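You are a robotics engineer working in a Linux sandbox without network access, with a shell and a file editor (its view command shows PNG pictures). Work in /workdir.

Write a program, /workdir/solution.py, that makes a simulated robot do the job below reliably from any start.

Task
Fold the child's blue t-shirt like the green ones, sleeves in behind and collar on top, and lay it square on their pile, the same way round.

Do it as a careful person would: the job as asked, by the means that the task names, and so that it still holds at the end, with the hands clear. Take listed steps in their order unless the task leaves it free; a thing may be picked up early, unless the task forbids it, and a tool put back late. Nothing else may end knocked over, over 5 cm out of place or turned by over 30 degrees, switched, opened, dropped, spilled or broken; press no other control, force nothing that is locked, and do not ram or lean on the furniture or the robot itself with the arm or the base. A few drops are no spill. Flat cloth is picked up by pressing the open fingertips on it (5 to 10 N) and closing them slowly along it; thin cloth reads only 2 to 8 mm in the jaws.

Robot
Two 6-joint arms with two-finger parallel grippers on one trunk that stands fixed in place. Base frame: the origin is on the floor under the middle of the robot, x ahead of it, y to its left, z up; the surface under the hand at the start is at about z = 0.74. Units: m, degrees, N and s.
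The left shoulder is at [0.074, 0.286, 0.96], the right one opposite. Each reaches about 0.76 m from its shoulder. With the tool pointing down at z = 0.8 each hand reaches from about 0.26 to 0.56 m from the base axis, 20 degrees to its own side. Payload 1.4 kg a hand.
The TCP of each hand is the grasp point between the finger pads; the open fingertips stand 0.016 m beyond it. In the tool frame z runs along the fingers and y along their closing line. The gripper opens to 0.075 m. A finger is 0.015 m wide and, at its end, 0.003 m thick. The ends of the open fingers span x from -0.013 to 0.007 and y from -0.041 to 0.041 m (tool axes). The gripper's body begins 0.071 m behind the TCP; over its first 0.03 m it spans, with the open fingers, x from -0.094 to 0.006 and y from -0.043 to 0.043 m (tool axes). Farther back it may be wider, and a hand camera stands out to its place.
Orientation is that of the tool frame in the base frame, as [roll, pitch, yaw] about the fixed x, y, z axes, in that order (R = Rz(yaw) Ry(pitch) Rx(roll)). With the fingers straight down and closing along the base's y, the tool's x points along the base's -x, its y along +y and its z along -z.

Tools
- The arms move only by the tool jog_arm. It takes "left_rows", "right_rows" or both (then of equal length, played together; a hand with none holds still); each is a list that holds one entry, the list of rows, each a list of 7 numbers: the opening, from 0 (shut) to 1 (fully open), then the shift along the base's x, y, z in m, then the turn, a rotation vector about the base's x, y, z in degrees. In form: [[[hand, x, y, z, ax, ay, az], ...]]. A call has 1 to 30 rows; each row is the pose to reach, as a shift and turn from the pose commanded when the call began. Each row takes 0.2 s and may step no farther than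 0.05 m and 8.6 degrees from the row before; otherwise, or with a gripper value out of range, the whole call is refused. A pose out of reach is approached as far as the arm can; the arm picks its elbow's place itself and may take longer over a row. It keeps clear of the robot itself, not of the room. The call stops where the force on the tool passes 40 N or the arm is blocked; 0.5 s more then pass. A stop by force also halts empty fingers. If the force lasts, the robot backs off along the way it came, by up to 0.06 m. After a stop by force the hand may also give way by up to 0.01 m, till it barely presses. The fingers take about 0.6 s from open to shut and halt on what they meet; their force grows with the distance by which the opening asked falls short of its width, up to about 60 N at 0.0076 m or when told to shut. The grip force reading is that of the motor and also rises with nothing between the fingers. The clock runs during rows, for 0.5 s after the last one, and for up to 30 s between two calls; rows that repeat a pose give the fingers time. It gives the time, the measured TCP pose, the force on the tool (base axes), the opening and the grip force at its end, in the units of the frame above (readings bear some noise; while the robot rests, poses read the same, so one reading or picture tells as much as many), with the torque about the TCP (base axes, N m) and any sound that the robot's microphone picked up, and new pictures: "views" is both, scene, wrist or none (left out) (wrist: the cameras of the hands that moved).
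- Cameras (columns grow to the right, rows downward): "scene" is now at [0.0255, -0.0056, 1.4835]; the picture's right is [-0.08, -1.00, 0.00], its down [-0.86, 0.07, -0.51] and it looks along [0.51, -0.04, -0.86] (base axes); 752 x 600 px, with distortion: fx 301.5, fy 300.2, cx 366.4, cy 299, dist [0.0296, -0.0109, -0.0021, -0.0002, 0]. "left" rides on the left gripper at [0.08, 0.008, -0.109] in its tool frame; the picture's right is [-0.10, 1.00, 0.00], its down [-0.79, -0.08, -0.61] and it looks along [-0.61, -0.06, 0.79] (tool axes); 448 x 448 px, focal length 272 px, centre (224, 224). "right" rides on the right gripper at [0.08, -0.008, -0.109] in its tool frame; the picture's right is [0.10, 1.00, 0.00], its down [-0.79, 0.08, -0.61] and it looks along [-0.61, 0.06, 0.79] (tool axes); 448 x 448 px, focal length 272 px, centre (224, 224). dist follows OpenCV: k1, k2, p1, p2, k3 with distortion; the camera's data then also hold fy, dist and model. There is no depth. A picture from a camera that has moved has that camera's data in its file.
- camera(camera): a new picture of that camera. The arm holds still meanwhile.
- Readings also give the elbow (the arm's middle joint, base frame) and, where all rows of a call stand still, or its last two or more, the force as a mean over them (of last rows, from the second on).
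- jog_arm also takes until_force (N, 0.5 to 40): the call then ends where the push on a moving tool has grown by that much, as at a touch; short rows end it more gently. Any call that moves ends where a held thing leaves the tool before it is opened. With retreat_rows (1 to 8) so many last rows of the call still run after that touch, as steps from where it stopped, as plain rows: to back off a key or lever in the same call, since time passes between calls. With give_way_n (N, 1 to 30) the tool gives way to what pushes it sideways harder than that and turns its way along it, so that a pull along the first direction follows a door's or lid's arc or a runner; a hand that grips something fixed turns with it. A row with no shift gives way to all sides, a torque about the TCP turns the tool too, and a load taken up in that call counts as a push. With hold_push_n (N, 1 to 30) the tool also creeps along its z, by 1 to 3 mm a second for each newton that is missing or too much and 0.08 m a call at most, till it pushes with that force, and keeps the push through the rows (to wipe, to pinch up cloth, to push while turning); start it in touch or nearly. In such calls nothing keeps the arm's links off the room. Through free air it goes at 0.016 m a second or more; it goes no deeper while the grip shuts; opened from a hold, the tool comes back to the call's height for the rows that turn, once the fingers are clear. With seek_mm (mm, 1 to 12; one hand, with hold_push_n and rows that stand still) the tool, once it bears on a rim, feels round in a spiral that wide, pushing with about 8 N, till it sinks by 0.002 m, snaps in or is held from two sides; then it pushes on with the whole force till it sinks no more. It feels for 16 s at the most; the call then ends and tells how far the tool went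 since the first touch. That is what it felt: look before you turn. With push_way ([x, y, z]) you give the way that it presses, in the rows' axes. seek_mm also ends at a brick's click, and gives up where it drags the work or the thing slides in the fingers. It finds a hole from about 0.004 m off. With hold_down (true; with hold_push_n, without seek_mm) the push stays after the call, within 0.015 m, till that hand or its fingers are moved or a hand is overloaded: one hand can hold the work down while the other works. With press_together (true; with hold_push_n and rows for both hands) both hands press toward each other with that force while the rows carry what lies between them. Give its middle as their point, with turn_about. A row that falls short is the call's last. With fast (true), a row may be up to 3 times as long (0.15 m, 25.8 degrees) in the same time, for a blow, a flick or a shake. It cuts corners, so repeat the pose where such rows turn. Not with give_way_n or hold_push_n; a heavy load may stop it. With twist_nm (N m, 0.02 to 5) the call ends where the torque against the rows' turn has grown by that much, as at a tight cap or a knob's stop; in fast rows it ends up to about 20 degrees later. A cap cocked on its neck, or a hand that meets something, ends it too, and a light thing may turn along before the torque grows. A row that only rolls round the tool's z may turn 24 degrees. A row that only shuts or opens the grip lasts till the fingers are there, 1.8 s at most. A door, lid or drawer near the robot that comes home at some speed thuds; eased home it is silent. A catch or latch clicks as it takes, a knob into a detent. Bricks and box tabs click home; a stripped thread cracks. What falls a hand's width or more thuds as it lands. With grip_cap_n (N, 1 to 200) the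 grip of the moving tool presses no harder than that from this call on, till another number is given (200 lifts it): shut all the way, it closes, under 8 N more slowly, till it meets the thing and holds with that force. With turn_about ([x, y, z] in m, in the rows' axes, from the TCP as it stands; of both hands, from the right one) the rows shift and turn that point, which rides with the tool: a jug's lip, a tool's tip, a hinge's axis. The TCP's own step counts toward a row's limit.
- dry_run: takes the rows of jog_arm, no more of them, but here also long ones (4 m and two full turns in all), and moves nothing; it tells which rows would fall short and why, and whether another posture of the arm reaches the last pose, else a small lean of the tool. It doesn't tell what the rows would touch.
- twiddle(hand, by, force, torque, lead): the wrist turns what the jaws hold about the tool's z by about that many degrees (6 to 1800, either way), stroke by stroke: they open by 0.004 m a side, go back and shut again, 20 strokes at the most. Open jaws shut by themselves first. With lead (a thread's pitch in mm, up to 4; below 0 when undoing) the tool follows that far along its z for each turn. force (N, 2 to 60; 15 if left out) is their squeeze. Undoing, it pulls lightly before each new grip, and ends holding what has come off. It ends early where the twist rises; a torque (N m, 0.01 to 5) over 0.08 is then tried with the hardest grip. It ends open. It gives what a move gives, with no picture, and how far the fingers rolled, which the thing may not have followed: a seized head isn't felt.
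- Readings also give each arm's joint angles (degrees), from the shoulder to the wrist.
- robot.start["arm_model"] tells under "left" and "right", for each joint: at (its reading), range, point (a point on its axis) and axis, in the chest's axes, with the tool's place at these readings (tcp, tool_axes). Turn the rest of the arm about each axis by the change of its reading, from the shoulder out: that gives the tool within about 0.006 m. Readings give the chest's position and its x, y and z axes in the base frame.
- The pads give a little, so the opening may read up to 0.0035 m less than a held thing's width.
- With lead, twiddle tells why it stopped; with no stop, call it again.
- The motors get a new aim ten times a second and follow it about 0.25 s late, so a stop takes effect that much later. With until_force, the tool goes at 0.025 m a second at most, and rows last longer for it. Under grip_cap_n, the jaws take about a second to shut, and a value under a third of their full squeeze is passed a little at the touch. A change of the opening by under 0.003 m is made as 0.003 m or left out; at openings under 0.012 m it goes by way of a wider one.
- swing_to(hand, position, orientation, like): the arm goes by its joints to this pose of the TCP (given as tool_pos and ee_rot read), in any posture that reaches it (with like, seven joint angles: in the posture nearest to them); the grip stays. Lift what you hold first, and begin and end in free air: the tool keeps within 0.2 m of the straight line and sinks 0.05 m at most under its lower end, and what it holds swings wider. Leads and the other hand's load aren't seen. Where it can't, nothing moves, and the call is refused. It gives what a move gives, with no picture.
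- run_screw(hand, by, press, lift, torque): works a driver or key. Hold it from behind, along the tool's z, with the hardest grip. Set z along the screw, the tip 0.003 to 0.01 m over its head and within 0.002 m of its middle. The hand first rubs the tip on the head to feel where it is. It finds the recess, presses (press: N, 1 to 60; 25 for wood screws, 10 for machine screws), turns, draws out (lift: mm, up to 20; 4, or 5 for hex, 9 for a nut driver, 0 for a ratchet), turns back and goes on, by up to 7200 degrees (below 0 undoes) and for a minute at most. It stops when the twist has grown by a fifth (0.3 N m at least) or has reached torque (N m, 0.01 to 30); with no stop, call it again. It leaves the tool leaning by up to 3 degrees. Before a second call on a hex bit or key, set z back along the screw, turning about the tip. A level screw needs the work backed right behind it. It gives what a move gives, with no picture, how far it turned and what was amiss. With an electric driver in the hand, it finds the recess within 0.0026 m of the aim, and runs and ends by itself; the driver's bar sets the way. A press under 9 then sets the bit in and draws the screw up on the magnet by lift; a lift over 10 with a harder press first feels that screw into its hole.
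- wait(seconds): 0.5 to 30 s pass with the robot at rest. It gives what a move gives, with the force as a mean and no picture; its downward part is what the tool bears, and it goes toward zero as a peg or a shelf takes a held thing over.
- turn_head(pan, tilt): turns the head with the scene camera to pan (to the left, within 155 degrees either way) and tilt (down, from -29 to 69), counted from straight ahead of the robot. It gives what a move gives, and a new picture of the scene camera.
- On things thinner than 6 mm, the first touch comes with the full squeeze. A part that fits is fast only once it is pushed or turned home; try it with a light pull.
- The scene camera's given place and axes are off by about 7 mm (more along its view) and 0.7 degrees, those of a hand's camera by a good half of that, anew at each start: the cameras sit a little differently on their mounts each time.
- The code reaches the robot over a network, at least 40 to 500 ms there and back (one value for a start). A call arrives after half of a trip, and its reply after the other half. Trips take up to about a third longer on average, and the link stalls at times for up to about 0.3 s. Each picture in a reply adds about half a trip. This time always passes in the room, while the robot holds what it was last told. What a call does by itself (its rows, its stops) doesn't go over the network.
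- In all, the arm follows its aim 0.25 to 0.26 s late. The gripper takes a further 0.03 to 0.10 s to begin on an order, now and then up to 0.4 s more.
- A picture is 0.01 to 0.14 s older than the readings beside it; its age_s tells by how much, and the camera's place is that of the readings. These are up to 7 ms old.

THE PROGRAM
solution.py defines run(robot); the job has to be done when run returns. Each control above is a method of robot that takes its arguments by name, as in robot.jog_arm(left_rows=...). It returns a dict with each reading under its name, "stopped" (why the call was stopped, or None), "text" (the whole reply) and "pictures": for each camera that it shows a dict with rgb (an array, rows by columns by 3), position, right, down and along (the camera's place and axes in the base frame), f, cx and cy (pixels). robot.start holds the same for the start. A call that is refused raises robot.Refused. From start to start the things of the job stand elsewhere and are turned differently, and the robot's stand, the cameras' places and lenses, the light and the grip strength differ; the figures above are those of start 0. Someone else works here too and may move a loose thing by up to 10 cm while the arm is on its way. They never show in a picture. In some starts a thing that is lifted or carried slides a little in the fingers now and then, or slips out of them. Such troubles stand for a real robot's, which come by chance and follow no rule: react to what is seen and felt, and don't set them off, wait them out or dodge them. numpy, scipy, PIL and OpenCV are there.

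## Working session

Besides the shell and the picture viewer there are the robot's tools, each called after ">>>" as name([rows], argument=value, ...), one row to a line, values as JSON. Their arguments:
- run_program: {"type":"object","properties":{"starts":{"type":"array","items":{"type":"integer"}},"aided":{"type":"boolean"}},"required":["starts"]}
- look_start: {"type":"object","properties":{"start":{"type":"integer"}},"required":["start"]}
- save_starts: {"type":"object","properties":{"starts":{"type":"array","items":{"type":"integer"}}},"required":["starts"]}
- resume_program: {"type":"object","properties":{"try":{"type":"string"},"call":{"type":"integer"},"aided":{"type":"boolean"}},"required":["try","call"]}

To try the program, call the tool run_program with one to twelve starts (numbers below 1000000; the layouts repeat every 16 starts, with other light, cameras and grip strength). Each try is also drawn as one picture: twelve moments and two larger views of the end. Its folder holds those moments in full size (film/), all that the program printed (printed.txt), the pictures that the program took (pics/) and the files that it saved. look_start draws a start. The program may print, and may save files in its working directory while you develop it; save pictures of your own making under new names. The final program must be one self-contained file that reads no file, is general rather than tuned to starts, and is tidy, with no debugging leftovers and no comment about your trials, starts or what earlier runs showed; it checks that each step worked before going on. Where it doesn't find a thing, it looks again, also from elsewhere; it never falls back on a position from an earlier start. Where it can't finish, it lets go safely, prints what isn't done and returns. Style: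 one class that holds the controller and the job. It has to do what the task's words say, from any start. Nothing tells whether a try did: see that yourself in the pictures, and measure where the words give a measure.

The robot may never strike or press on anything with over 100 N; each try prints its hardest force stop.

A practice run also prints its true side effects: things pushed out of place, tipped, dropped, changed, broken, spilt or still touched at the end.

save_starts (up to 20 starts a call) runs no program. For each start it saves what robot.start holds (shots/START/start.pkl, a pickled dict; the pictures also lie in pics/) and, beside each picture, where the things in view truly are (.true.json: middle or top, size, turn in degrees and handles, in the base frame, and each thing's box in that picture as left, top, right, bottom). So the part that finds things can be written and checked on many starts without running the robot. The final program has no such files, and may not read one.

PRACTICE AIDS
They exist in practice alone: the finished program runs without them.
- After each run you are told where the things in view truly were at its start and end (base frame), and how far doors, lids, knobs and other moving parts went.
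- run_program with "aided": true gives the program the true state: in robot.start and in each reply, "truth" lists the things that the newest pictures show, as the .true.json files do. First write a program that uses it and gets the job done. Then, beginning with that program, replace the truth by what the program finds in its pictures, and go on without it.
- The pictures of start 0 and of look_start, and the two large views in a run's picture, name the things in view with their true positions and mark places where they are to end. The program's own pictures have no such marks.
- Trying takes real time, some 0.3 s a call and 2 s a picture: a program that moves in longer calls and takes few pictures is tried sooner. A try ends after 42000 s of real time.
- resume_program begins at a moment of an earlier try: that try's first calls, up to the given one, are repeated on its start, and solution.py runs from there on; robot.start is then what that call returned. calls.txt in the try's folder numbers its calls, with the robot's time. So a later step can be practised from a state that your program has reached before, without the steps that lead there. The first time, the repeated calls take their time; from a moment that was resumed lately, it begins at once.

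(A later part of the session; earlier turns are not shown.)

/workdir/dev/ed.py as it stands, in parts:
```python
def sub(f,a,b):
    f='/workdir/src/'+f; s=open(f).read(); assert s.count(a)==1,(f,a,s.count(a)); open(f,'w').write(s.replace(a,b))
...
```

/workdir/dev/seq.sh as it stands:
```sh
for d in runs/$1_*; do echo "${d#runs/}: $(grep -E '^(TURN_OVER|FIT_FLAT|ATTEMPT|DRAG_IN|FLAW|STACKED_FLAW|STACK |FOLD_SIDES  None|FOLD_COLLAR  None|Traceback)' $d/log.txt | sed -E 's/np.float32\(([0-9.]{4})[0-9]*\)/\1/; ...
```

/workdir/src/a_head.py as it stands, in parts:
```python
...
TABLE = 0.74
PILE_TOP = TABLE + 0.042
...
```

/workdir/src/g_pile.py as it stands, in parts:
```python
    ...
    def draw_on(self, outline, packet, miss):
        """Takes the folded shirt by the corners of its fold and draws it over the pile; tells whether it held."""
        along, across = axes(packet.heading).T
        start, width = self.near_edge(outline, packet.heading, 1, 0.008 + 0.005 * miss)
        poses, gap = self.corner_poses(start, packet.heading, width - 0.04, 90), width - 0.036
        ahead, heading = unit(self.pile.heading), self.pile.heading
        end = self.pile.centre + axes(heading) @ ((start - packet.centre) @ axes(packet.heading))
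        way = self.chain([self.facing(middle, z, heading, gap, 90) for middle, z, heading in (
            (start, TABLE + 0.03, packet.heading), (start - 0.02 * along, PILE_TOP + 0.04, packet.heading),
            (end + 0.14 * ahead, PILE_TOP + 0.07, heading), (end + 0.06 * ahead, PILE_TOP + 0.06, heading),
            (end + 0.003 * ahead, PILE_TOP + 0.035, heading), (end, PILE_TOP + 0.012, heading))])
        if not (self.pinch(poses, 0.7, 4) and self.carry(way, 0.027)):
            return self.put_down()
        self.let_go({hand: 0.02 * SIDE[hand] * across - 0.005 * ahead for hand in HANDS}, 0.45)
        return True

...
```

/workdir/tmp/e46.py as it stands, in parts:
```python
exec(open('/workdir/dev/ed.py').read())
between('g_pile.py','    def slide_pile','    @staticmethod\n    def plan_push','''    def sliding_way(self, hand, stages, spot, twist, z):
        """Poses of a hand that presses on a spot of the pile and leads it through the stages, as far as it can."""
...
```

View /workdir/tmp/r.png

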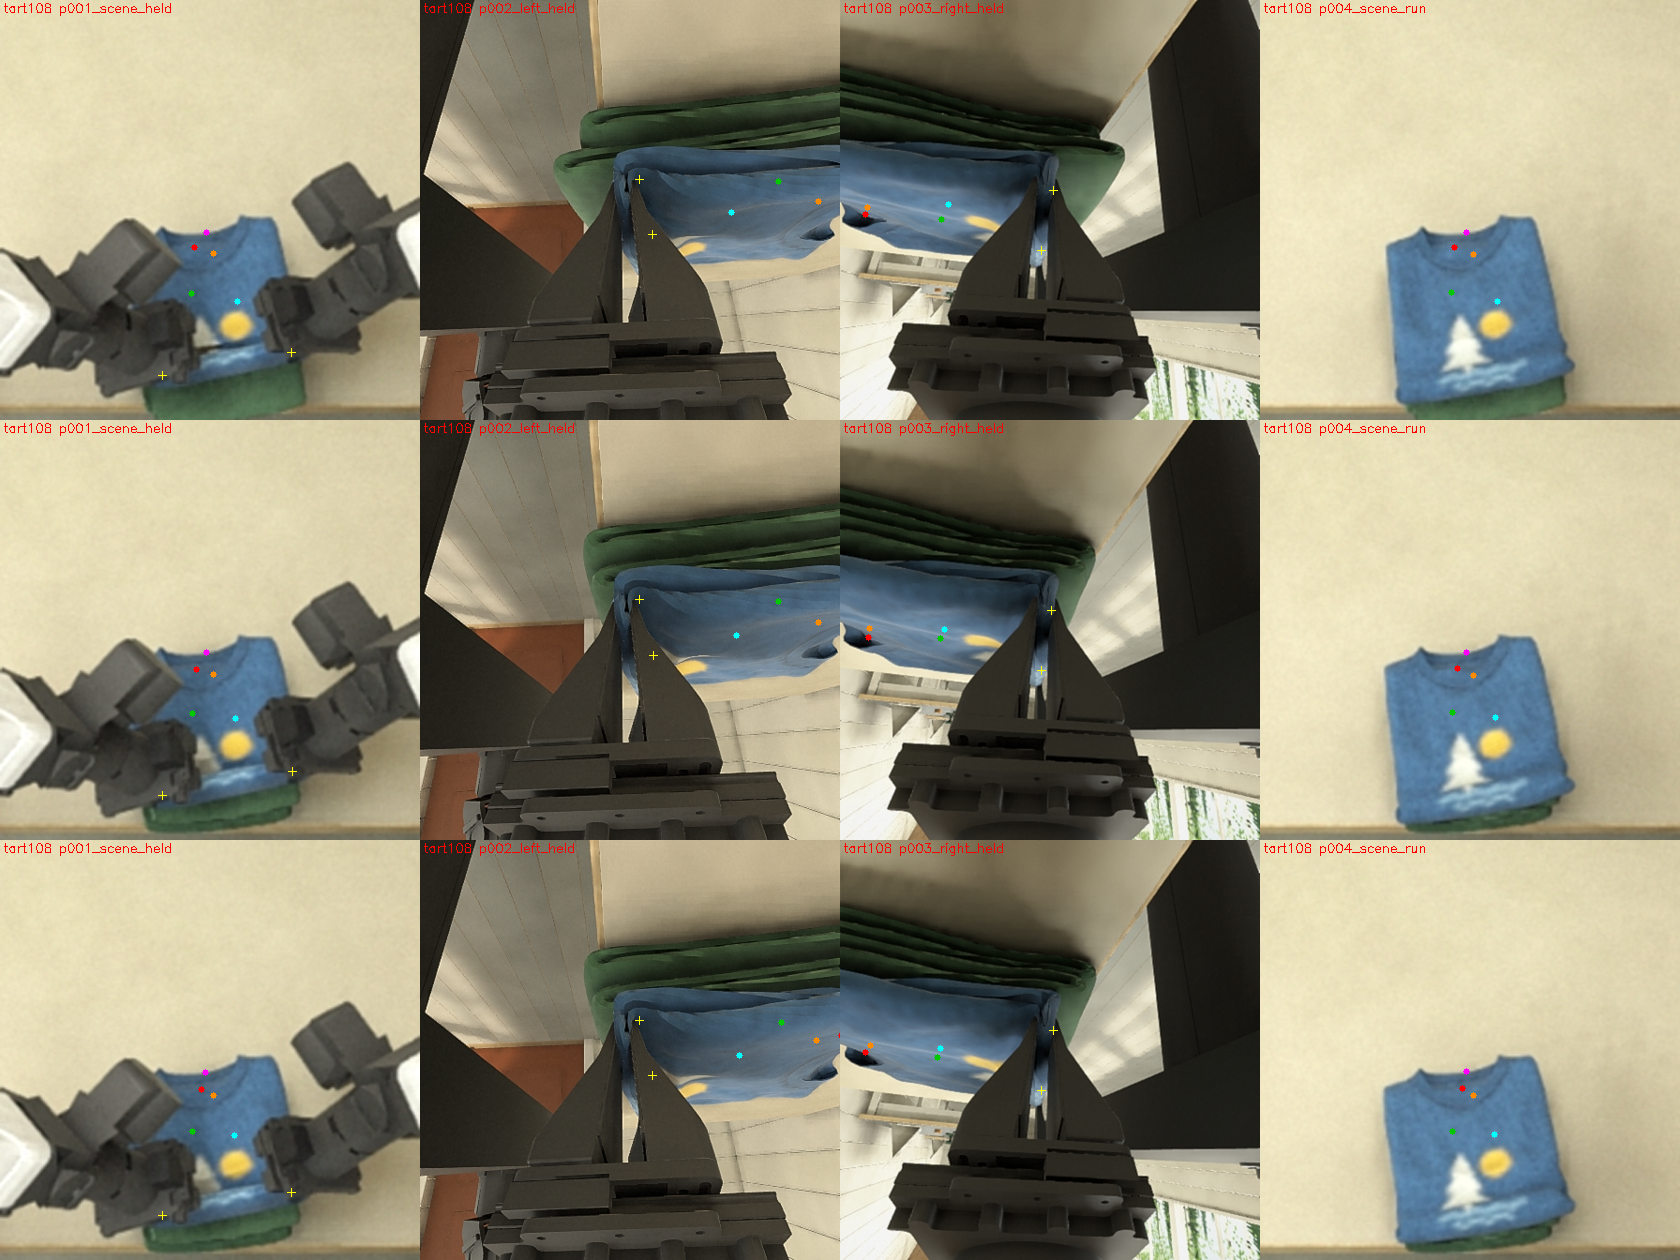

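```bash
cd /workdir; cp -r src src_046; python - <<'EOF'
exec(open('dev/ed.py').read())
sub('g_pile.py','''            (start, TABLE + 0.03, packet.heading), (start - 0.02 * along, PILE_TOP + 0.04, packet.heading),
            (end + 0.14 * ahead, PILE_TOP + 0.07, heading), (end + 0.06 * ahead, PILE_TOP + 0.06, heading),
            (end + 0.003 * ahead, PILE_TOP + 0.035, heading), (end, PILE_TOP + 0.012, heading))])''','''            (start, TABLE + 0.03, packet.heading), (start - 0.04 * along, PILE_TOP + 0.075, packet.heading),
            (end + 0.17 * ahead, PILE_TOP + 0.135, heading), (end + 0.11 * ahead, PILE_TOP + 0.13, heading),
            (end + 0.05 * ahead, PILE_TOP + 0.09, heading), (end + 0.003 * ahead, PILE_TOP + 0.035, heading),
            (end, PILE_TOP + 0.012, heading))])''')
EOF
bash dev/seq.sh 046; grep -v "SIGHT_PILE\|show_hand\|rest<" runs/046_start113/log.txt | cut -c1-220 | head -150
```

```text
046_start101:  - laid[2.074] near laid[0.964] f0.78 stack:True f1.03 s2.01 f1.02 s2.02 f1.39 s1.39 f1.75 s1.75 |A 2.01| f1.68 s1.70
046_start103:  - turned laid[0.55] f0.70 stack:True f0.59 s0.65 f0.58 s0.58 f1.32 s1.32 |A 0.65| f1.27 s1.27
046_start106:  - turned laid[0.533] f0.62 stack:True f0.78 s0.78 f0.79 s0.87 f1.63 s1.63 f2.03 s2.08 |A 0.78| f2.05 s2.19
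046_start107:  - laid near turned laid[1.160] near - near laid[1.160] laid[1.214] f1.28 stack:True f1.67 s1.67 f1.67 s1.67 |A 1.67| f2.29 s2.29
046_start108:  - turned laid[0.55] f0.70 stack:True f0.54 s2.79 f0.53 s2.89 f1.16 s1.16 |A 2.79| f0.97 s0.97
046_start109:  - turned laid[0.73] f1.67 stack:True f1.51 s1.51 f1.50 s1.50 |A 1.51| f1.92 s1.92
046_start113:  - near turned - - - - - - - - |A -| f7.65 s33.2
046_start117:  - drag - - turned laid[0.59] f1.16 stack:True f1.18 s1.18 f1.17 s1.17 f1.05 s1.05 |A 1.18| f1.47 s1.47
046_start96:  - turned laid[0.82] f1.23 stack:True f0.83 s0.83 f0.84 s0.84 f2.76 s2.76 |A 0.83| f2.35 s2.35
046_start97:  - - turned - - - - - turned laid[1.160] near |A -| f9.05 s35.5
046_start98:  - turned laid[0.75] f0.98 stack:True f1.19 s1.19 f1.19 s1.19 |A -| f2.01 s2.10
046_start99:  - turned laid[0.59] f0.87 stack:True f0.82 s0.87 f0.82 s0.82 f1.71 s1.71 f2.04 s2.04 f2.04 s2.04 |A 0.87| f2.04 s2.22
   pic1 truth [[0.421, -0.296, 0.741], [0.435, -0.23, 0.741], [0.443, -0.189, 0.745], [0.412, -0.378, 0.741], [0.49, -0.194, 0.741]] 0.24 0.813 [([0.137, -0.625], -44.0), ([0.138, -0.622], -47.0)]
CAL [  6.251   0.549 -13.476  -9.294   7.573  15.267] {'left': ([ 1.486, -0.202,  0.681,  0.919,  0.388, -6.79 ]), 'right': ([ 0.559, -0.198,  0.291, -1.147,  0.053, -1.294])}
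   pic22 truth [[0.421, -0.296, 0.741], [0.435, -0.23, 0.741], [0.443, -0.189, 0.745], [0.412, -0.378, 0.741], [0.49, -0.194, 0.741]] 0.24 0.813 [([0.137, -0.625], -44.0), ([0.138, -0.622], -47.0)]
sight_pile<g t=73.9 w=78 |r [0.565 0.055 0.986] e[-2 -1  6] F[-11  -6  -3] w0.0
   pic23 truth [[0.421, -0.296, 0.741], [0.435, -0.23, 0.741], [0.443, -0.189, 0.745], [0.412, -0.378, 0.741], [0.49, -0.194, 0.741]] 0.24 0.813 []
   pic24 truth [[0.421, -0.296, 0.741], [0.435, -0.23, 0.741], [0.443, -0.189, 0.745], [0.412, -0.378, 0.741], [0.49, -0.194, 0.741]] 0.24 0.813 [([0.137, -0.625], -44.0), ([0.138, -0.622], -47.0)]
TABLE (-43.0, 0.297) [ 0.322 -0.36 ] 28.08
RES left [1.1 0.7 0.1 1.9 1.  1.  1.3 0.6 0.5 1.4]
RES right [0.5 1.  0.2 1.3 0.2 1.3 0.8 0.7 1.1 1.5]
   pic25 truth [[0.421, -0.296, 0.741], [0.435, -0.23, 0.741], [0.443, -0.189, 0.745], [0.412, -0.378, 0.741], [0.49, -0.194, 0.741]] 0.24 0.813 [([0.137, -0.625], -44.0), ([0.138, -0.622], -47.0)]
sight_pile<g t=83.3 w=88 |r [0.569 0.051 0.982] e[ 1 -4  2] F[2 2 2] w0.0
   pic26 truth [[0.421, -0.296, 0.741], [0.435, -0.23, 0.741], [0.443, -0.189, 0.745], [0.412, -0.378, 0.741], [0.49, -0.194, 0.741]] 0.24 0.813 []
   pic27 truth [[0.421, -0.296, 0.741], [0.435, -0.23, 0.741], [0.443, -0.189, 0.745], [0.412, -0.378, 0.741], [0.49, -0.194, 0.741]] 0.24 0.813 [([0.137, -0.625], -44.0), ([0.138, -0.622], -47.0)]
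   plan [ 0.474 -0.148] [ 0.417 -0.408] True [4, 3] [0.049, 0.03]
pinch<hang t=96.2 w=111 |l [ 0.472 -0.16   0.768] e[-1 -2  8] F[ 1 -2  0] w38.0 |r [ 0.423 -0.4    0.762] e[ 1 -2  2] F[ 1 -1  1] w38.0
pinch<hang t=99.3 w=193 |l [ 0.475 -0.165  0.756] e[ 12 -18  29] F[-1  1  4] w2.3 |r [ 0.42  -0.395  0.743] e[9 0 9] F[-4  3  5] w2.7
hang<turn_over t=103.7 w=292 |l [ 0.401 -0.027  1.185] e[-1  1 -5] F[ 2 -2  2] w1.9 |r [ 0.402 -0.27   1.185] e[ 0  2 -5] F[-4 -2 -9] w2.7
tighten<hang t=104.6 w=306 |l [ 0.4   -0.016  1.186] e[-2 -1 -4] F[ 4 -5  6] w2.3 |r [ 0.402 -0.281  1.186] e[-1  4 -4] F[2 2 0] w2.7
tighten<hang t=105.4 w=322 |l [ 0.4   -0.005  1.191] e[-3 -8  1] F[ 2 -6  4] w2.3 |r [ 0.402 -0.292  1.186] e[-1 10 -4] F[0 2 0] w2.7
lay_away<turn_over t=112.0 w=454 |l [ 0.611 -0.055  0.766] e[ 0 -5  8] F[ 4 -3 -1] w1.9 |r [ 0.735 -0.292  0.757] e[-5  1 -1] F[-14  -1   2] w2.7
let_go<lay_away t=119.1 w=520 |l [0.201 0.55  0.98 ] e[1 0 0] F[-3 -6 -4] w16.0 |r [ 0.199 -0.548  0.979] e[-1  2 -1] F[ 3 -3  2] w16.3
TURN_OVER  None
   pic29 truth [[0.517, -0.497, 0.746], [0.329, -0.351, 0.755], [0.394, -0.051, 0.741], [0.749, -0.311, 0.741], [0.616, -0.092, 0.742]] 0.86 0.777 [([0.137, -0.625], -44.0), ([0.138, -0.622], -47.0)]
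sight_pile<g t=123.3 w=524 |r [0.568 0.053 0.98 ] e[ 0 -3  0] F[-12  -7  -4] w16.3
   pic30 truth [[0.517, -0.497, 0.746], [0.329, -0.351, 0.755], [0.394, -0.051, 0.741], [0.749, -0.311, 0.741], [0.616, -0.092, 0.742]] 0.86 0.777 []
   pic31 truth [[0.517, -0.497, 0.746], [0.329, -0.351, 0.755], [0.394, -0.051, 0.741], [0.749, -0.311, 0.741], [0.616, -0.092, 0.742]] 0.86 0.777 [([0.137, -0.625], -44.0), ([0.138, -0.622], -47.0)]
pinch<draw_near t=135.3 w=542 |l [ 0.348 -0.294  0.762] e[1 0 2] F[-2  7  1] w30.0
pinch<draw_near t=138.4 w=595 |l [ 0.352 -0.297  0.757] e[ 13 -17  31] F[-3  7  6] w1.9
draw_near<g t=139.9 w=618 |l [ 0.332 -0.256  0.758] e[ 2 -4  3] F[ 4 -9 -2] w1.9
put_down<draw_near t=141.2 w=638 |r [ 0.198 -0.55   0.99 ] e[-2  0  0] F[-1  1 -1] w37.6
let_go<put_down t=147.5 w=674 |l [0.2   0.552 0.98 ] e[0 2 0] F[-1 -1 -1] w37.6
DRAW_NEAR  True
TURN_OVER  near
   pic33 truth [[0.47, -0.486, 0.745], [0.292, -0.309, 0.758], [0.394, -0.049, 0.741], [0.748, -0.312, 0.741], [0.617, -0.093, 0.742]] 0.86 0.773 [([0.137, -0.625], -44.0), ([0.138, -0.622], -47.0)]
sight_pile<g t=151.6 w=679 |r [0.567 0.054 0.981] e[-1 -2  1] F[-10  -7  -4] w37.6
   pic34 truth [[0.47, -0.486, 0.745], [0.292, -0.309, 0.758], [0.394, -0.049, 0.741], [0.748, -0.312, 0.741], [0.617, -0.093, 0.742]] 0.86 0.773 []
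   pic35 truth [[0.47, -0.486, 0.745], [0.292, -0.309, 0.758], [0.394, -0.049, 0.741], [0.748, -0.312, 0.741], [0.617, -0.093, 0.742]] 0.86 0.773 [([0.137, -0.625], -44.0), ([0.138, -0.622], -47.0)]
   plan [ 0.288 -0.306] [ 0.49 -0.49] True [1, 0] [0.005, 0.02]
pinch<hang t=162.2 w=696 |l [ 0.301 -0.305  0.762] e[ 1 -1  2] F[  4 -11  -1] w37.6 |r [ 0.489 -0.482  0.762] e[ 0 -3  2] F[ 0 -1  0] w37.6
pinch<hang t=165.3 w=756 |l [ 0.302 -0.309  0.757] e[  9 -19  31] F[-1  2  4] w4.2 |r [ 0.483 -0.477  0.743] e[ 6 -3 11] F[ 2 -1  4] w2.7
hang<turn_over t=169.8 w=840 |l [ 0.4   -0.026  1.189] e[-3 -5 -1] F[ -5   3 -10] w4.2 |r [ 0.399 -0.279  1.187] e[-4  0 -3] F[-4  0 -9] w2.7
tighten<hang t=170.8 w=858 |l [ 0.4   -0.017  1.19 ] e[-3 -8  0] F[ 3 -4  4] w4.2 |r [ 0.4   -0.286  1.189] e[-2  5 -1] F[3 1 6] w2.7
   pic37 truth [[0.384, -0.29, 1.197], [0.394, -0.021, 1.206], [0.325, 0.038, 0.859], [0.4, -0.318, 0.874], [0.4, -0.134, 0.791]] 0.15 1.206 []
lay_turned<turn_over t=176.3 w=965 |l [ 0.591 -0.096  0.767] e[-4 -5  5] F[-11  10   2] w4.2 |r [ 0.349 -0.157  0.765] e[3 1 3] F[ 6  1 -2] w2.7
let_go<lay_turned t=182.6 w=1090 |l [0.203 0.552 0.978] e[ 3  2 -2] F[-1 -2 -2] w16.3
lay_turned<turn_over t=184.0 w=1118 |r [ 0.426 -0.045  0.766] e[-1 -7  4] F[-8 -5  1] w2.7
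let_go<lay_turned t=189.1 w=1151 |r [ 0.201 -0.55   0.98 ] e[1 0 0] F[-2  5 -3] w16.3
TURN_OVER  turned
   pic38 truth [[0.423, -0.042, 0.755], [0.613, -0.083, 0.772], [0.506, -0.058, 0.758], [0.321, -0.346, 0.741], [0.44, -0.141, 0.742]] 0.33 0.787 [([0.137, -0.625], -44.0), ([0.138, -0.622], -47.0)]
sight_pile<g t=193.2 w=1155 |r [0.564 0.052 0.98 ] e[-4 -3  0] F[-10  -6  -3] w16.3
   pic39 truth [[0.423, -0.042, 0.755], [0.613, -0.083, 0.772], [0.506, -0.058, 0.758], [0.321, -0.346, 0.741], [0.44, -0.141, 0.742]] 0.33 0.787 []
   pic40 truth [[0.423, -0.042, 0.755], [0.613, -0.083, 0.772], [0.506, -0.058, 0.758], [0.321, -0.346, 0.741], [0.44, -0.141, 0.742]] 0.33 0.787 [([0.137, -0.625], -44.0), ([0.138, -0.622], -47.0)]
DRAW_NEAR  False
   plan [ 0.428 -0.04 ] [ 0.602 -0.063] False [0, 1] [0.005, 0.023]
   plan [ 0.642 -0.078] [ 0.318 -0.347] True [1, 3] [0.029, 0.004]
pinch<hang t=206.7 w=1177 |l [ 0.606 -0.07   0.767] e[ 1 -1  7] F[ 7 -4 -1] w37.2 |r [ 0.322 -0.337  0.761] e[-1  0  1] F[ 0 -1  2] w37.6
pinch<hang t=209.8 w=1247 |l [ 0.605 -0.072  0.753] e[ 14 -12  27] F[-1  2  3] w2.3 |r [ 0.319 -0.333  0.742] e[5 3 5] F[1 0 6] w3.4
hang<turn_over t=213.8 w=1326 |l [0.403 0.046 1.187] e[ 1  1 -3] F[ 0  0 -3] w1.9 |r [ 0.401 -0.346  1.185] e[-1 -2 -5] F[-5  1 -7] w3.4
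tighten<hang t=214.7 w=1339 |l [0.402 0.056 1.191] e[-1 -1  1] F[-4  3 -8] w1.9 |r [ 0.401 -0.357  1.185] e[-1  1 -5] F[-3  3 -6] w3.4
tighten<hang t=215.7 w=1355 |l [0.401 0.073 1.188] e[-2 -1 -2] F[-5  4 -8] w1.9 |r [ 0.401 -0.373  1.187] e[-2  1 -3] F[ 4 -1  5] w3.4
tighten<hang t=216.6 w=1368 |l [0.399 0.087 1.189] e[-3 -5 -1] F[-2  1 -5] w1.9 |r [ 0.402 -0.39   1.188] e[-1  2 -2] F[-1  2 -2] w3.4
lay_away<turn_over t=223.1 w=1477 |l [0.566 0.029 0.759] e[ 1 -6  1] F[-14   8   1] w1.9 |r [ 0.786 -0.377  0.756] e[ 0  1 -2] F[-6  0  2] w3.0
let_go<lay_away t=229.3 w=1527 |l [0.199 0.551 0.98 ] e[-1  1  0] F[-1 -3 -2] w17.1 |r [ 0.2   -0.553  0.982] e[ 0 -3  2] F[ 2 -2  1] w16.3
TURN_OVER  None
   pic42 truth [[0.504, -0.242, 0.747], [0.586, 0.017, 0.742], [0.358, -0.25, 0.746], [0.802, -0.386, 0.748], [0.553, -0.37, 0.75]] 0.64 0.771 [([0.137, -0.625], -44.0), ([0.138, -0.622], -47.0)]
sight_pile<g t=233.5 w=1530 |r [0.567 0.052 0.98 ] e[-1 -3  0] F[-11  -9  -4] w16.3
   pic43 truth [[0.504, -0.242, 0.747], [0.586, 0.017, 0.742], [0.358, -0.25, 0.746], [0.802, -0.386, 0.748], [0.553, -0.37, 0.75]] 0.64 0.771 []
   pic44 truth [[0.504, -0.242, 0.747], [0.586, 0.017, 0.742], [0.358, -0.25, 0.746], [0.802, -0.386, 0.748], [0.553, -0.37, 0.75]] 0.64 0.771 [([0.137, -0.625], -44.0), ([0.138, -0.622], -47.0)]
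   plan [0.586 0.031] [ 0.361 -0.234] True [1, 2] [0.014, 0.016]
pinch<hang t=245.9 w=1548 |l [0.587 0.02  0.764] e[2 0 4] F[ 2 -2  0] w38.0 |r [ 0.373 -0.236  0.761] e[1 0 1] F[-1 -1  2] w37.2
pinch<hang t=249.1 w=1602 |l [0.587 0.017 0.75 ] e[ 15 -10  22] F[ 3 -2  3] w2.3 |r [ 0.371 -0.239  0.741] e[10 -1  4] F[ 0 -1  3] w2.3
hang<turn_over t=253.4 w=1671 |l [0.398 0.014 1.185] e[-4 -2 -5] F[-3  3 -5] w2.3 |r [ 0.401 -0.313  1.188] e[-2  4 -2] F[-4  1 -8] w2.3
tighten<hang t=254.3 w=1685 |l [0.398 0.023 1.189] e[-5 -7 -1] F[ 4 -4  6] w2.3 |r [ 0.401 -0.322  1.19 ] e[-2  8  0] F[-2  2 -4] w2.3
lay_away<turn_over t=260.8 w=1790 |l [ 0.596 -0.031  0.763] e[-1 -6  5] F[-13   9   2] w2.3 |r [ 0.749 -0.317  0.757] e[-4  2 -1] F[-14  -1   2] w2.3
let_go<lay_away t=266.9 w=1828 |l [0.204 0.549 0.977] e[ 4 -1 -3] F[-4 -4 -4] w16.3 |r [ 0.199 -0.547  0.977] e[-1  3 -3] F[-1  3 -2] w16.3
TURN_OVER  None
   pic46 truth [[0.435, -0.1, 0.742], [0.598, -0.006, 0.742], [0.762, -0.286, 0.759], [0.421, -0.328, 0.741], [0.566, -0.435, 0.742]] 0.8 0.772 [([0.137, -0.625], -44.0), ([0.138, -0.622], -47.0)]
sight_pile<g t=271.1 w=1831 |r [0.565 0.051 0.98 ] e[-3 -4  0] F[8 5 2] w16.3
   pic47 truth [[0.435, -0.1, 0.742], [0.598, -0.006, 0.742], [0.762, -0.286, 0.759], [0.421, -0.328, 0.741], [0.566, -0.435, 0.742]] 0.8 0.772 []
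   pic48 truth [[0.435, -0.1, 0.742], [0.598, -0.006, 0.742], [0.762, -0.286, 0.759], [0.421, -0.328, 0.741], [0.566, -0.435, 0.742]] 0.8 0.772 [([0.137, -0.625], -44.0), ([0.138, -0.622], -47.0)]
   plan [ 0.781 -0.291] [ 0.35  -0.315] False [2, 3] [0.02, 0.073]
   plan [ 0.35  -0.315] [ 0.781 -0.291] False [3, 2] [0.073, 0.02]
   plan [ 0.722 -0.21 ] [ 0.35  -0.315] False [2, 3] [0.086, 0.073]
   plan [ 0.35  -0.315] [ 0.722 -0.21 ] False [3, 2] [0.073, 0.086]
   plan [0.619 0.003] [ 0.722 -0.21 ] True [1, 2] [0.023, 0.086]
pinch<hang t=283.7 w=1850 |l [ 0.615 -0.003  0.764] e[1 3 4] F[-3  1  1] w37.2 |r [ 0.714 -0.224  0.762] e[-1 -3  2] F[11  2 -2] w37.2
pinch<hang t=286.9 w=1903 |l [ 0.618 -0.011  0.753] e[ 18 -12  27] F[1 0 3] w3.4 |r [ 0.713 -0.223  0.746] e[15 -1 20] F[1 0 2] w1.9
hang<turn_over t=291.7 w=1977 |l [ 0.402 -0.03   1.187] e[ 0  2 -3] F[ 4 -5  4] w3.4 |r [ 0.401 -0.264  1.187] e[-1  5 -3] F[ 0 -1 -2] w1.5
tighten<hang t=292.6 w=1988 |l [ 0.4   -0.023  1.192] e[-3 -4  2] F[ -4   5 -10] w3.4 |r [ 0.4   -0.274  1.188] e[-3  7 -2] F[-3  1 -5] w1.5
lay_away<turn_over t=299.4 w=2087 |l [ 0.618 -0.072  0.765] e[-1 -6  7] F[ 7 -6  0] w3.4 |r [ 0.731 -0.279  0.757] e[ 0 -1 -1] F[-5 -1  1] w1.5
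let_go<lay_away t=305.3 w=2122 |l [0.202 0.551 0.979] e[ 2  1 -1] F[-2 -6 -4] w16.3 |r [ 0.201 -0.552  0.978] e[ 1 -2 -2] F[-2  3 -2] w16.7
TURN_OVER  None
   pic50 truth [[0.345, -0.156, 0.742], [0.62, -0.071, 0.742], [0.668, -0.299, 0.741], [0.387, -0.424, 0.741], [0.538, -0.436, 0.742]] 0.71 0.784 [([0.137, -0.625], -44.0), ([0.138, -0.622], -47.0)]
sight_pile<g t=309.4 w=2126 |r [0.571 0.056 0.977] e[ 3  0 -3] F[-10  -9  -5] w16.7
   pic51 truth [[0.345, -0.156, 0.742], [0.62, -0.071, 0.742], [0.668, -0.299, 0.741], [0.387, -0.424, 0.741], [0.538, -0.436, 0.742]] 0.71 0.784 []
   pic52 truth [[0.345, -0.156, 0.742], [0.62, -0.071, 0.742], [0.668, -0.299, 0.741], [0.387, -0.424, 0.741], [0.538, -0.436, 0.742]] 0.71 0.784 [([0.137, -0.625], -44.0), ([0.138, -0.622], -47.0)]
DRAW_NEAR  False
   plan [ 0.634 -0.058] [ 0.349 -0.157] True [1, 0] [0.019, 0.005]
pinch<hang t=321.0 w=2141 |l [ 0.611 -0.065  0.763] e[3 1 3] F[ 8 -5 -1] w37.2 |r [ 0.359 -0.163  0.763] e[-1 -1  3] F[ 0 -1  2] w37.6
pinch<hang t=324.1 w=2188 |l [ 0.61  -0.07   0.755] e[ 16 -13  29] F[1 0 3] w0.0 |r [ 0.358 -0.166  0.742] e[8 0 6] F[0 0 2] w2.7
put_down<hang t=325.4 w=2208 |l [ 0.607 -0.066  0.756] e[13 -9 20] F[0 0 1] w38.0
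let_go<put_down t=336.3 w=2321 |r [ 0.2   -0.549  0.98 ] e[0 1 0] F[-1  6 -4] w37.6
TURN_OVER  None
   pic54 truth [[0.346, -0.158, 0.742], [0.619, -0.076, 0.741], [0.668, -0.299, 0.741], [0.389, -0.422, 0.741], [0.537, -0.436, 0.742]] 0.72 0.783 [([0.137, -0.625], -44.0), ([0.138, -0.622], -47.0)]
sight_pile<g t=340.4 w=2325 |r [0.567 0.051 0.979] e[-1 -4 -1] F[-11  -7  -3] w37.6
   pic55 truth [[0.346, -0.158, 0.742], [0.619, -0.076, 0.741], [0.668, -0.299, 0.741], [0.389, -0.422, 0.741], [0.537, -0.436, 0.742]] 0.72 0.783 []
   pic56 truth [[0.346, -0.158, 0.742], [0.619, -0.076, 0.741], [0.668, -0.299, 0.741], [0.389, -0.422, 0.741], [0.537, -0.436, 0.742]] 0.72 0.783 [([0.137, -0.625], -44.0), ([0.138, -0.622], -47.0)]
DRAW_NEAR  False
   plan [ 0.638 -0.062] [ 0.344 -0.159] True [1, 0] [0.023, 0.003]
pinch<hang t=353.5 w=2341 |l [ 0.609 -0.066  0.764] e[1 1 4] F[ 7 -4  0] w38.0 |r [ 0.355 -0.164  0.761] e[1 0 1] F[-3 -4  2] w37.6
pinch<hang t=356.6 w=2385 |l [ 0.608 -0.07   0.753] e[ 14 -12  27] F[1 0 3] w0.0 |r [ 0.354 -0.169  0.742] e[10  0  6] F[2 2 1] w2.7
put_down<hang t=357.9 w=2408 |l [ 0.606 -0.067  0.755] e[12 -9 19] F[ 3 -2  2] w38.0
let_go<put_down t=368.6 w=2524 |r [ 0.197 -0.55   0.981] e[-3  0  1] F[-1  3 -2] w37.6
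TURN_OVER  None
   pic58 truth [[0.343, -0.155, 0.742], [0.611, -0.086, 0.741], [0.668, -0.299, 0.741], [0.389, -0.422, 0.741], [0.535, -0.436, 0.742]] 0.72 0.783 [([0.137, -0.625], -44.0), ([0.138, -0.622], -47.0)]
sight_pile<g t=372.8 w=2528 |r [0.566 0.054 0.978] e[-2 -2 -2] F[-7 -5 -3] w37.6
   pic59 truth [[0.343, -0.155, 0.742], [0.611, -0.086, 0.741], [0.668, -0.299, 0.741], [0.389, -0.422, 0.741], [0.535, -0.436, 0.742]] 0.72 0.783 []
   pic60 truth [[0.343, -0.155, 0.742], [0.611, -0.086, 0.741], [0.668, -0.299, 0.741], [0.389, -0.422, 0.741], [0.535, -0.436, 0.742]] 0.72 0.783 [([0.137, -0.625], -44.0), ([0.138, -0.622], -47.0)]
DRAW_NEAR  False
   plan [ 0.634 -0.069] [ 0.344 -0.159] True [1, 0] [0.028, 0.004]
pinch<hang t=384.8 w=2543 |l [ 0.608 -0.07   0.763] e[2 0 3] F[0 1 2] w38.0 |r [ 0.354 -0.163  0.761] e[1 1 1] F[ 0 -1  2] w37.6
pinch<hang t=387.9 w=2588 |l [ 0.606 -0.073  0.754] e[ 15 -12  28] F[ 9 -8  1] w0.0 |r [ 0.354 -0.169  0.742] e[10  0  6] F[1 0 3] w2.7
put_down<hang t=389.2 w=2611 |l [ 0.604 -0.07   0.755] e[13 -9 19] F[-2  2  1] w38.0
let_go<put_down t=400.0 w=2729 |r [ 0.199 -0.548  0.981] e[-1  2  1] F[-1  5 -4] w37.6
TURN_OVER  None
   pic62 truth [[0.339, -0.158, 0.742], [0.608, -0.086, 0.742], [0.667, -0.298, 0.741], [0.389, -0.422, 0.741], [0.534, -0.436, 0.742]] 0.73 0.782 [([0.137, -0.625], -44.0), ([0.138, -0.622], -47.0)]
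sight_pile<g t=404.1 w=2733 |r [0.568 0.056 0.979] e[ 0  0 -1] F[-10  -8  -5] w37.6
   pic63 truth [[0.339, -0.158, 0.742], [0.608, -0.086, 0.742], [0.667, -0.298, 0.741], [0.389, -0.422, 0.741], [0.534, -0.436, 0.742]] 0.73 0.782 []
   pic64 truth [[0.339, -0.158, 0.742], [0.608, -0.086, 0.742], [0.667, -0.298, 0.741], [0.389, -0.422, 0.741], [0.534, -0.436, 0.742]] 0.73 0.782 [([0.137, -0.625], -44.0), ([0.138, -0.622], -47.0)]
DRAW_NEAR  False
   plan [ 0.634 -0.069] [ 0.344 -0.157] True [1, 0] [0.031, 0.005]
pinch<hang t=417.1 w=2750 |l [ 0.607 -0.067  0.763] e[1 1 3] F[10 -6 -2] w38.0 |r [ 0.353 -0.163  0.762] e[-1  0  2] F[-1  0  0] w37.6
pinch<hang t=420.3 w=2793 |l [ 0.606 -0.072  0.754] e[ 14 -12  28] F[ 4 -2  4] w0.0 |r [ 0.354 -0.168  0.741] e[10 -1  5] F[2 1 5] w3.4
put_down<hang t=421.5 w=2814 |l [ 0.605 -0.071  0.755] e[ 13 -12  19] F[-6  5  3] w38.0
let_go<put_down t=432.4 w=2921 |r [ 0.195 -0.548  0.978] e[-5  2 -2] F[-1  3 -1] w37.6
TURN_OVER  None
   pic66 truth [[0.337, -0.16, 0.742], [0.605, -0.086, 0.741], [0.666, -0.298, 0.741], [0.389, -0.422, 0.741], [0.533, -0.437, 0.742]] 0.72 0.782 [([0.137, -0.625], -44.0), ([0.138, -0.622], -47.0)]
sight_pile<g t=436.5 w=2925 |r [0.569 0.06  0.984] e[2 4 4] F[-12  -9  -4] w37.6
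   pic67 truth [[0.337, -0.16, 0.742], [0.605, -0.086, 0.741], [0.666, -0.298, 0.741], [0.389, -0.422, 0.741], [0.533, -0.437, 0.742]] 0.72 0.782 []
   pic68 truth [[0.337, -0.16, 0.742], [0.605, -0.086, 0.741], [0.666, -0.298, 0.741], [0.389, -0.422, 0.741], [0.533, -0.437, 0.742]] 0.72 0.782 [([0.137, -0.625], -44.0), ([0.138, -0.622], -47.0)]
DRAW_NEAR  False
   plan [ 0.631 -0.07 ] [ 0.339 -0.159] True [1, 0] [0.03, 0.003]
pinch<hang t=449.8 w=2941 |l [ 0.609 -0.068  0.763] e[3 1 3] F[12 -8 -3] w38.0 |r [ 0.348 -0.164  0.762] e[0 0 2] F[-4 -2  1] w37.6
pinch<hang t=452.9 w=2977 |l [ 0.607 -0.073  0.754] e[ 14 -13  28] F[ 2 -2  2] w0.0 |r [ 0.348 -0.17   0.742] e[ 9 -1  6] F[0 0 4] w2.7
put_down<hang t=454.2 w=2995 |l [ 0.606 -0.071  0.756] e[ 13 -11  20] F[ 9 -7 -1] w38.0
let_go<put_down t=464.9 w=3103 |r [ 0.197 -0.548  0.98 ] e[-3  2  0] F[-2  6 -4] w37.6
TURN_OVER  None
   pic70 truth [[0.335, -0.162, 0.742], [0.603, -0.082, 0.741], [0.665, -0.297, 0.741], [0.389, -0.421, 0.741], [0.531, -0.437, 0.742]] 0.73 0.782 [([0.137, -0.625], -44.0), ([0.138, -0.622], -47.0)]
sight_pile<g t=469.1 w=3107 |r [0.569 0.056 0.977] e[ 1  1 -3] F[-9 -6 -3] w37.6
   pic71 truth [[0.335, -0.162, 0.742], [0.603, -0.082, 0.741], [0.665, -0.297, 0.741], [0.389, -0.421, 0.741], [0.531, -0.437, 0.742]] 0.73 0.782 []
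```

```bash
cd /workdir; cat dev/chk6.py; grep -h "^TABLE" runs/04[2-6]_*/log.txt | sort | uniq -c | sort -k3 | head -60; grep -H "^CAL" runs/04[26]_*/log.txt | sed -E 's/runs.(.*).log.txt:CAL \[[^]]*\]/\1/'
```

```text
"""kinematic check of every motion with made-up outlines"""
import sys,time; sys.path.insert(0,'/workdir/dev'); from lib import *; import mock
PILES=[(0.497,-0.509),(0.137,-0.625),(0.497,-0.482),(0.537,-0.32),(0.49,-0.297),(0.67,-0.06),(0.505,-0.413),(0.48,-0.357),(0.503,-0.494),(0.462,-0.37),(0.451,-0.463),(0.421,-0.469),(0.536,-0.441),(0.538,-0.224),(0.424,-0.464),(0.498,-0.471)]
H=[-76,-134,-81,-96,-93,-16,-108,-86,-92,-86,-85,-88,-117,-66,-77,-72]
class S(ShirtFolder):
    O=None; top=False
    def has_moved(s,c): return False
    def find_pile(s,c,e=None): return e
    def outline(s,c,z=0): return s.O
    def plan_hold(s,a,b): return super().plan_hold(s.O if s.real else np.array([[0.1,-.5],[.9,-.5],[.9,.5],[.1,.5]]),a,b)
    def is_loaded(s,c,p): return s.top
    def move(s,ways,step=0.044):
        rows=s.rows(ways,step); c=min(s.clearance(r) for r in rows); sl=min(s.slack(h,*r[h][:2]) for r in rows for h in r)
        if c<0 or sl<-1: print('   BAD',[sys._getframe(k).f_code.co_name for k in(1,2,3)],round(c,3),round(sl),[(h,v[0].round(2)) for h,v in min(rows,key=s.clearance if c<0 else lambda r:min(s.slack(h,*r[h][:2]) for h in r)).items()])
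        return super().move(ways,step)
    def slide_pile(s,*a): r=super().slide_pile(*a); print('   slide',a[1:],r and (r.centre,round(r.heading))); return r
    def push_pile(s,*a): t=time.time(); r=super().push_pile(*a); print('   push',r and (r.centre,round(r.heading)),round(time.time()-t,1)); return r
mock.base.slack=lambda *a:0
for lay in map(int,sys.argv[1:]):
    pic=load([f for f in sorted(glob.glob('/workdir/runs/03[3459]_*/p001*')) if int(f.split('start')[1][:2])%16==lay][-1])
    r=mock.Robot(0,lambda s,c:pic); s=S(r); s.O=j.outline(pic); s.survey(); s.table=j.find_table(pic,s.O.mean(axis=0)); s.choose_workplace()
    s.home=s.pile=Place(np.array(PILES[lay]),H[lay]+90.); print('LAYOUT',lay,s.origin,s.heading); print(' park',s.park_pile()); s.survey()
    K=viz.keys(pic); s.real=True
    if lay in(1,5):
      for (hem, pair), way in itertools.product(s.holds_to_try(s.O,False)[:3], (1, -1)):
        pair=sorted(pair, key=lambda corner: -way * corner[0][1]); print('   hold',round(hem,2),pair[0][0],pair[1][0],bool(s.plan_hold(*pair)))
      print('   hem',K[:2])
    s.real=False
    def hang(gap):
        s.move({h:[(*w[0],0.0)] for h,w in s.both([(s.front+[0.08,0],HANG,90,gap)]).items()})
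    for gap in(0.45,0.28): hang(gap); print(' lay',gap); s.lay_away(gap); print('   rehold',bool(s.plan_hold(*[(s.released[h]+0.02*unit(s.heading+45*SIDE[h]),s.heading+45*SIDE[h]) for h in HANDS])))
    hang(0.28); print(' turned'); s.lay_turned(0.28); R=s.released; sd=-1 if lay==1 else 1
    print('   swap',R,bool(s.plan_hold(*[(R[OTHER[h]]+0.012*unit(o),o) for h in HANDS for o in[-45*sd if R[OTHER[h]][0]>0.5 else -135*sd]])))
    s.O=s.resample(np.array([s.spot(*p) for p in (PATTERN-[PATTERN[0,0],0])*[0.985,1.02]]),400)
    for side,sl in itertools.product((1,-1),(False,True)):
        p,q=s.flap(s.O,s.origin,s.heading,side,sl); print(' flap',p,q,s.fold_over(s.spot(*p),s.spot(*q),s.heading,0 if sl else 0.015),[(h,(v-s.origin)@axes(s.heading)) for h,v in s.released.items() if norm(v-s.spot(*q))<0.07][-1:]); s.survey()
    s.O=s.resample(np.array([s.spot(*p) for p in ((0,0.05),(0.022,0.094),(0.42,0.094),(0.42,-0.094),(0.022,-0.094),(0,-0.05))]),400); print(' collar',s.fold_collar(s.O,0)); s.survey()
    s.O=s.resample(np.array([s.spot(*p) for p in ((0.19,0.094),(0.41,0.094),(0.41,-0.094),(0.19,-0.094))]),400); print(' stack',s.stack(s.heading))
    s.top=True; print(' return',s.return_pile(),s.home,round(r.st['t']))
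      1 TABLE (-1.0, 0.287) [ 0.308 -0.   ] 0.0
      1 TABLE (-1.0, 0.288) [ 0.309 -0.   ] 0.0
      1 TABLE (-1.0, 0.289) [ 0.31 -0.  ] 0.0
      2 TABLE (-43.0, 0.293) [ 0.322 -0.36 ] 28.08
      1 TABLE (-43.0, 0.297) [ 0.322 -0.36 ] 28.08
      1 TABLE (-43.0, 0.298) [ 0.322 -0.36 ] 28.08
      1 TABLE (-44.0, 0.292) [ 0.322 -0.36 ] 28.08
      8 TABLE (0.0, 0.2) [0.29 0.  ] -0.0
      1 TABLE (0.0, 0.233) [0.29 0.  ] -0.0
      1 TABLE (0.0, 0.235) [0.29 0.  ] -0.0
      2 TABLE (0.0, 0.237) [0.29 0.  ] -0.0
      1 TABLE (0.0, 0.279) [0.299 0.   ] -0.0
      1 TABLE (0.0, 0.287) [0.307 0.   ] -0.0
      1 TABLE (0.0, 0.292) [0.313 0.   ] -0.0
      3 TABLE (1.0, 0.246) [0.29 0.  ] -0.0
      1 TABLE (1.0, 0.291) [0.312 0.   ] -0.0
      1 TABLE (44.0, 0.246) [0.314 0.27 ] -21.060000000000002
      2 TABLE (44.0, 0.247) [0.314 0.27 ] -21.060000000000002
      1 TABLE (44.0, 0.248) [0.314 0.27 ] -21.060000000000002
      1 TABLE (45.0, 0.241) [0.314 0.27 ] -21.060000000000002
042_start80 {'left': ([ 0.69 , -0.521,  0.992, -0.952, -1.319, -2.035]), 'right': ([-1.227,  0.068,  0.385,  1.563,  0.981,  8.706])}
042_start81 {'left': ([ 1.361, -0.237,  0.673,  0.651,  0.666, -6.393]), 'right': ([ 0.402, -0.287,  0.395, -1.334, -0.079, -1.174])}
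042_start82 {'left': ([-0.21 , -0.587,  1.192, -0.341,  1.353, -3.677]), 'right': ([-0.893,  0.027,  0.353,  1.385,  0.247,  1.627])}
042_start83 {'left': ([-0.352, -0.3  ,  0.603, -0.414,  0.703,  0.454]), 'right': ([-0.997, -0.13 ,  0.64 ,  1.128,  0.058,  4.378])}
042_start84 {'left': ([ 0.488, -0.263,  0.607,  0.082,  0.799, -2.637]), 'right': ([ 0.514, -0.403,  0.755, -0.9  , -1.983,  4.112])}
042_start85 {'left': ([ 0.23 ,  0.055, -0.01 ,  0.333,  0.653, -0.767]), 'right': ([-0.043, -0.243,  0.478, -0.515, -0.486,  2.177])}
042_start86 {'left': ([ 1.181, -0.089,  0.528,  1.242,  0.629, -4.811]), 'right': ([ 0.166, -0.295,  0.55 , -0.825,  0.088,  2.068])}
042_start88 {'left': ([ 0.443, -0.638,  1.209, -0.964,  0.032, -3.584]), 'right': ([-0.578, -0.503,  0.944, -0.609,  0.231,  2.057])}
042_start89 {'left': ([-0.529, -0.883,  1.489, -2.091,  0.711, -0.277]), 'right': ([-0.879,  3.224, -4.349,  8.284, -0.258,  2.568])}
042_start93 {'left': ([ 1.035, -0.204,  0.421, -0.196, -0.041, -3.347]), 'right': ([-0.806, -0.174,  0.303, -1.095,  1.588,  7.628])}
042_start94 {'left': ([-0.798, -0.514,  0.862, -1.602,  0.533, -3.45 ]), 'right': ([-1.336, -0.01 ,  0.478,  1.764, -1.051,  7.079])}
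042_start95 {'left': ([-0.663, -0.564,  0.72 , -2.775,  0.956, -1.008]), 'right': ([-0.954, -0.535,  0.758, -1.474,  0.538, -1.588])}
046_start101 {'left': ([ 0.313,  0.053, -0.035,  0.234,  0.338, -1.063]), 'right': ([-0.174, -0.326,  0.612, -0.632, -0.232,  1.826])}
046_start103 {'left': ([ 0.003,  0.274, -0.492, -0.204, -0.333, -5.664]), 'right': ([-1.749,  0.104, -0.036,  0.512,  1.336,  5.72 ])}
046_start106 {'left': ([ 1.337,  0.12 ,  0.374,  2.049, -0.16 , -3.126]), 'right': ([ 0.657, -0.627,  1.112, -1.177, -0.977,  0.541])}
046_start107 {'left': ([ 0.09 , -0.44 ,  0.815, -0.737,  1.019, -8.484]), 'right': ([-1.462, -0.097,  0.473,  0.776,  1.102,  3.728])}
046_start108 {'left': ([-0.025,  0.862, -1.218,  2.494,  2.956, -1.131]), 'right': ([ 0.553, -0.497,  0.874, -0.983, -1.136,  0.579])}
046_start109 {'left': ([ 0.779, -0.1  ,  0.213, -0.057,  0.159, -2.593]), 'right': ([-0.821, -0.026,  0.108, -0.552,  1.301,  8.421])}
046_start113 {'left': ([ 1.486, -0.202,  0.681,  0.919,  0.388, -6.79 ]), 'right': ([ 0.559, -0.198,  0.291, -1.147,  0.053, -1.294])}
046_start117 {'left': ([ 0.372,  0.067,  0.017,  0.568,  0.388, -0.457]), 'right': ([-0.061, -0.397,  0.717, -0.8  , -0.426,  1.751])}
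046_start96 {'left': ([ 0.93 , -0.297,  0.7  , -0.296, -1.741, -2.085]), 'right': ([-0.991,  0.028,  0.339,  1.233,  0.561,  9.025])}
046_start97 {'left': ([ 1.421, -0.371,  0.941,  0.63 ,  1.07 , -6.707]), 'right': ([ 0.763, -0.246,  0.309, -1.476, -0.411, -1.286])}
046_start98 {'left': ([-0.195, -0.616,  1.294, -0.328,  1.604, -3.523]), 'right': ([-0.736, -0.11 ,  0.544,  0.963, -0.159,  1.583])}
046_start99 {'left': ([-0.319, -0.571,  1.025, -1.062,  0.923,  0.28 ]), 'right': ([-0.98 , -0.177,  0.673,  0.91 ,  0.125,  4.595])}
```

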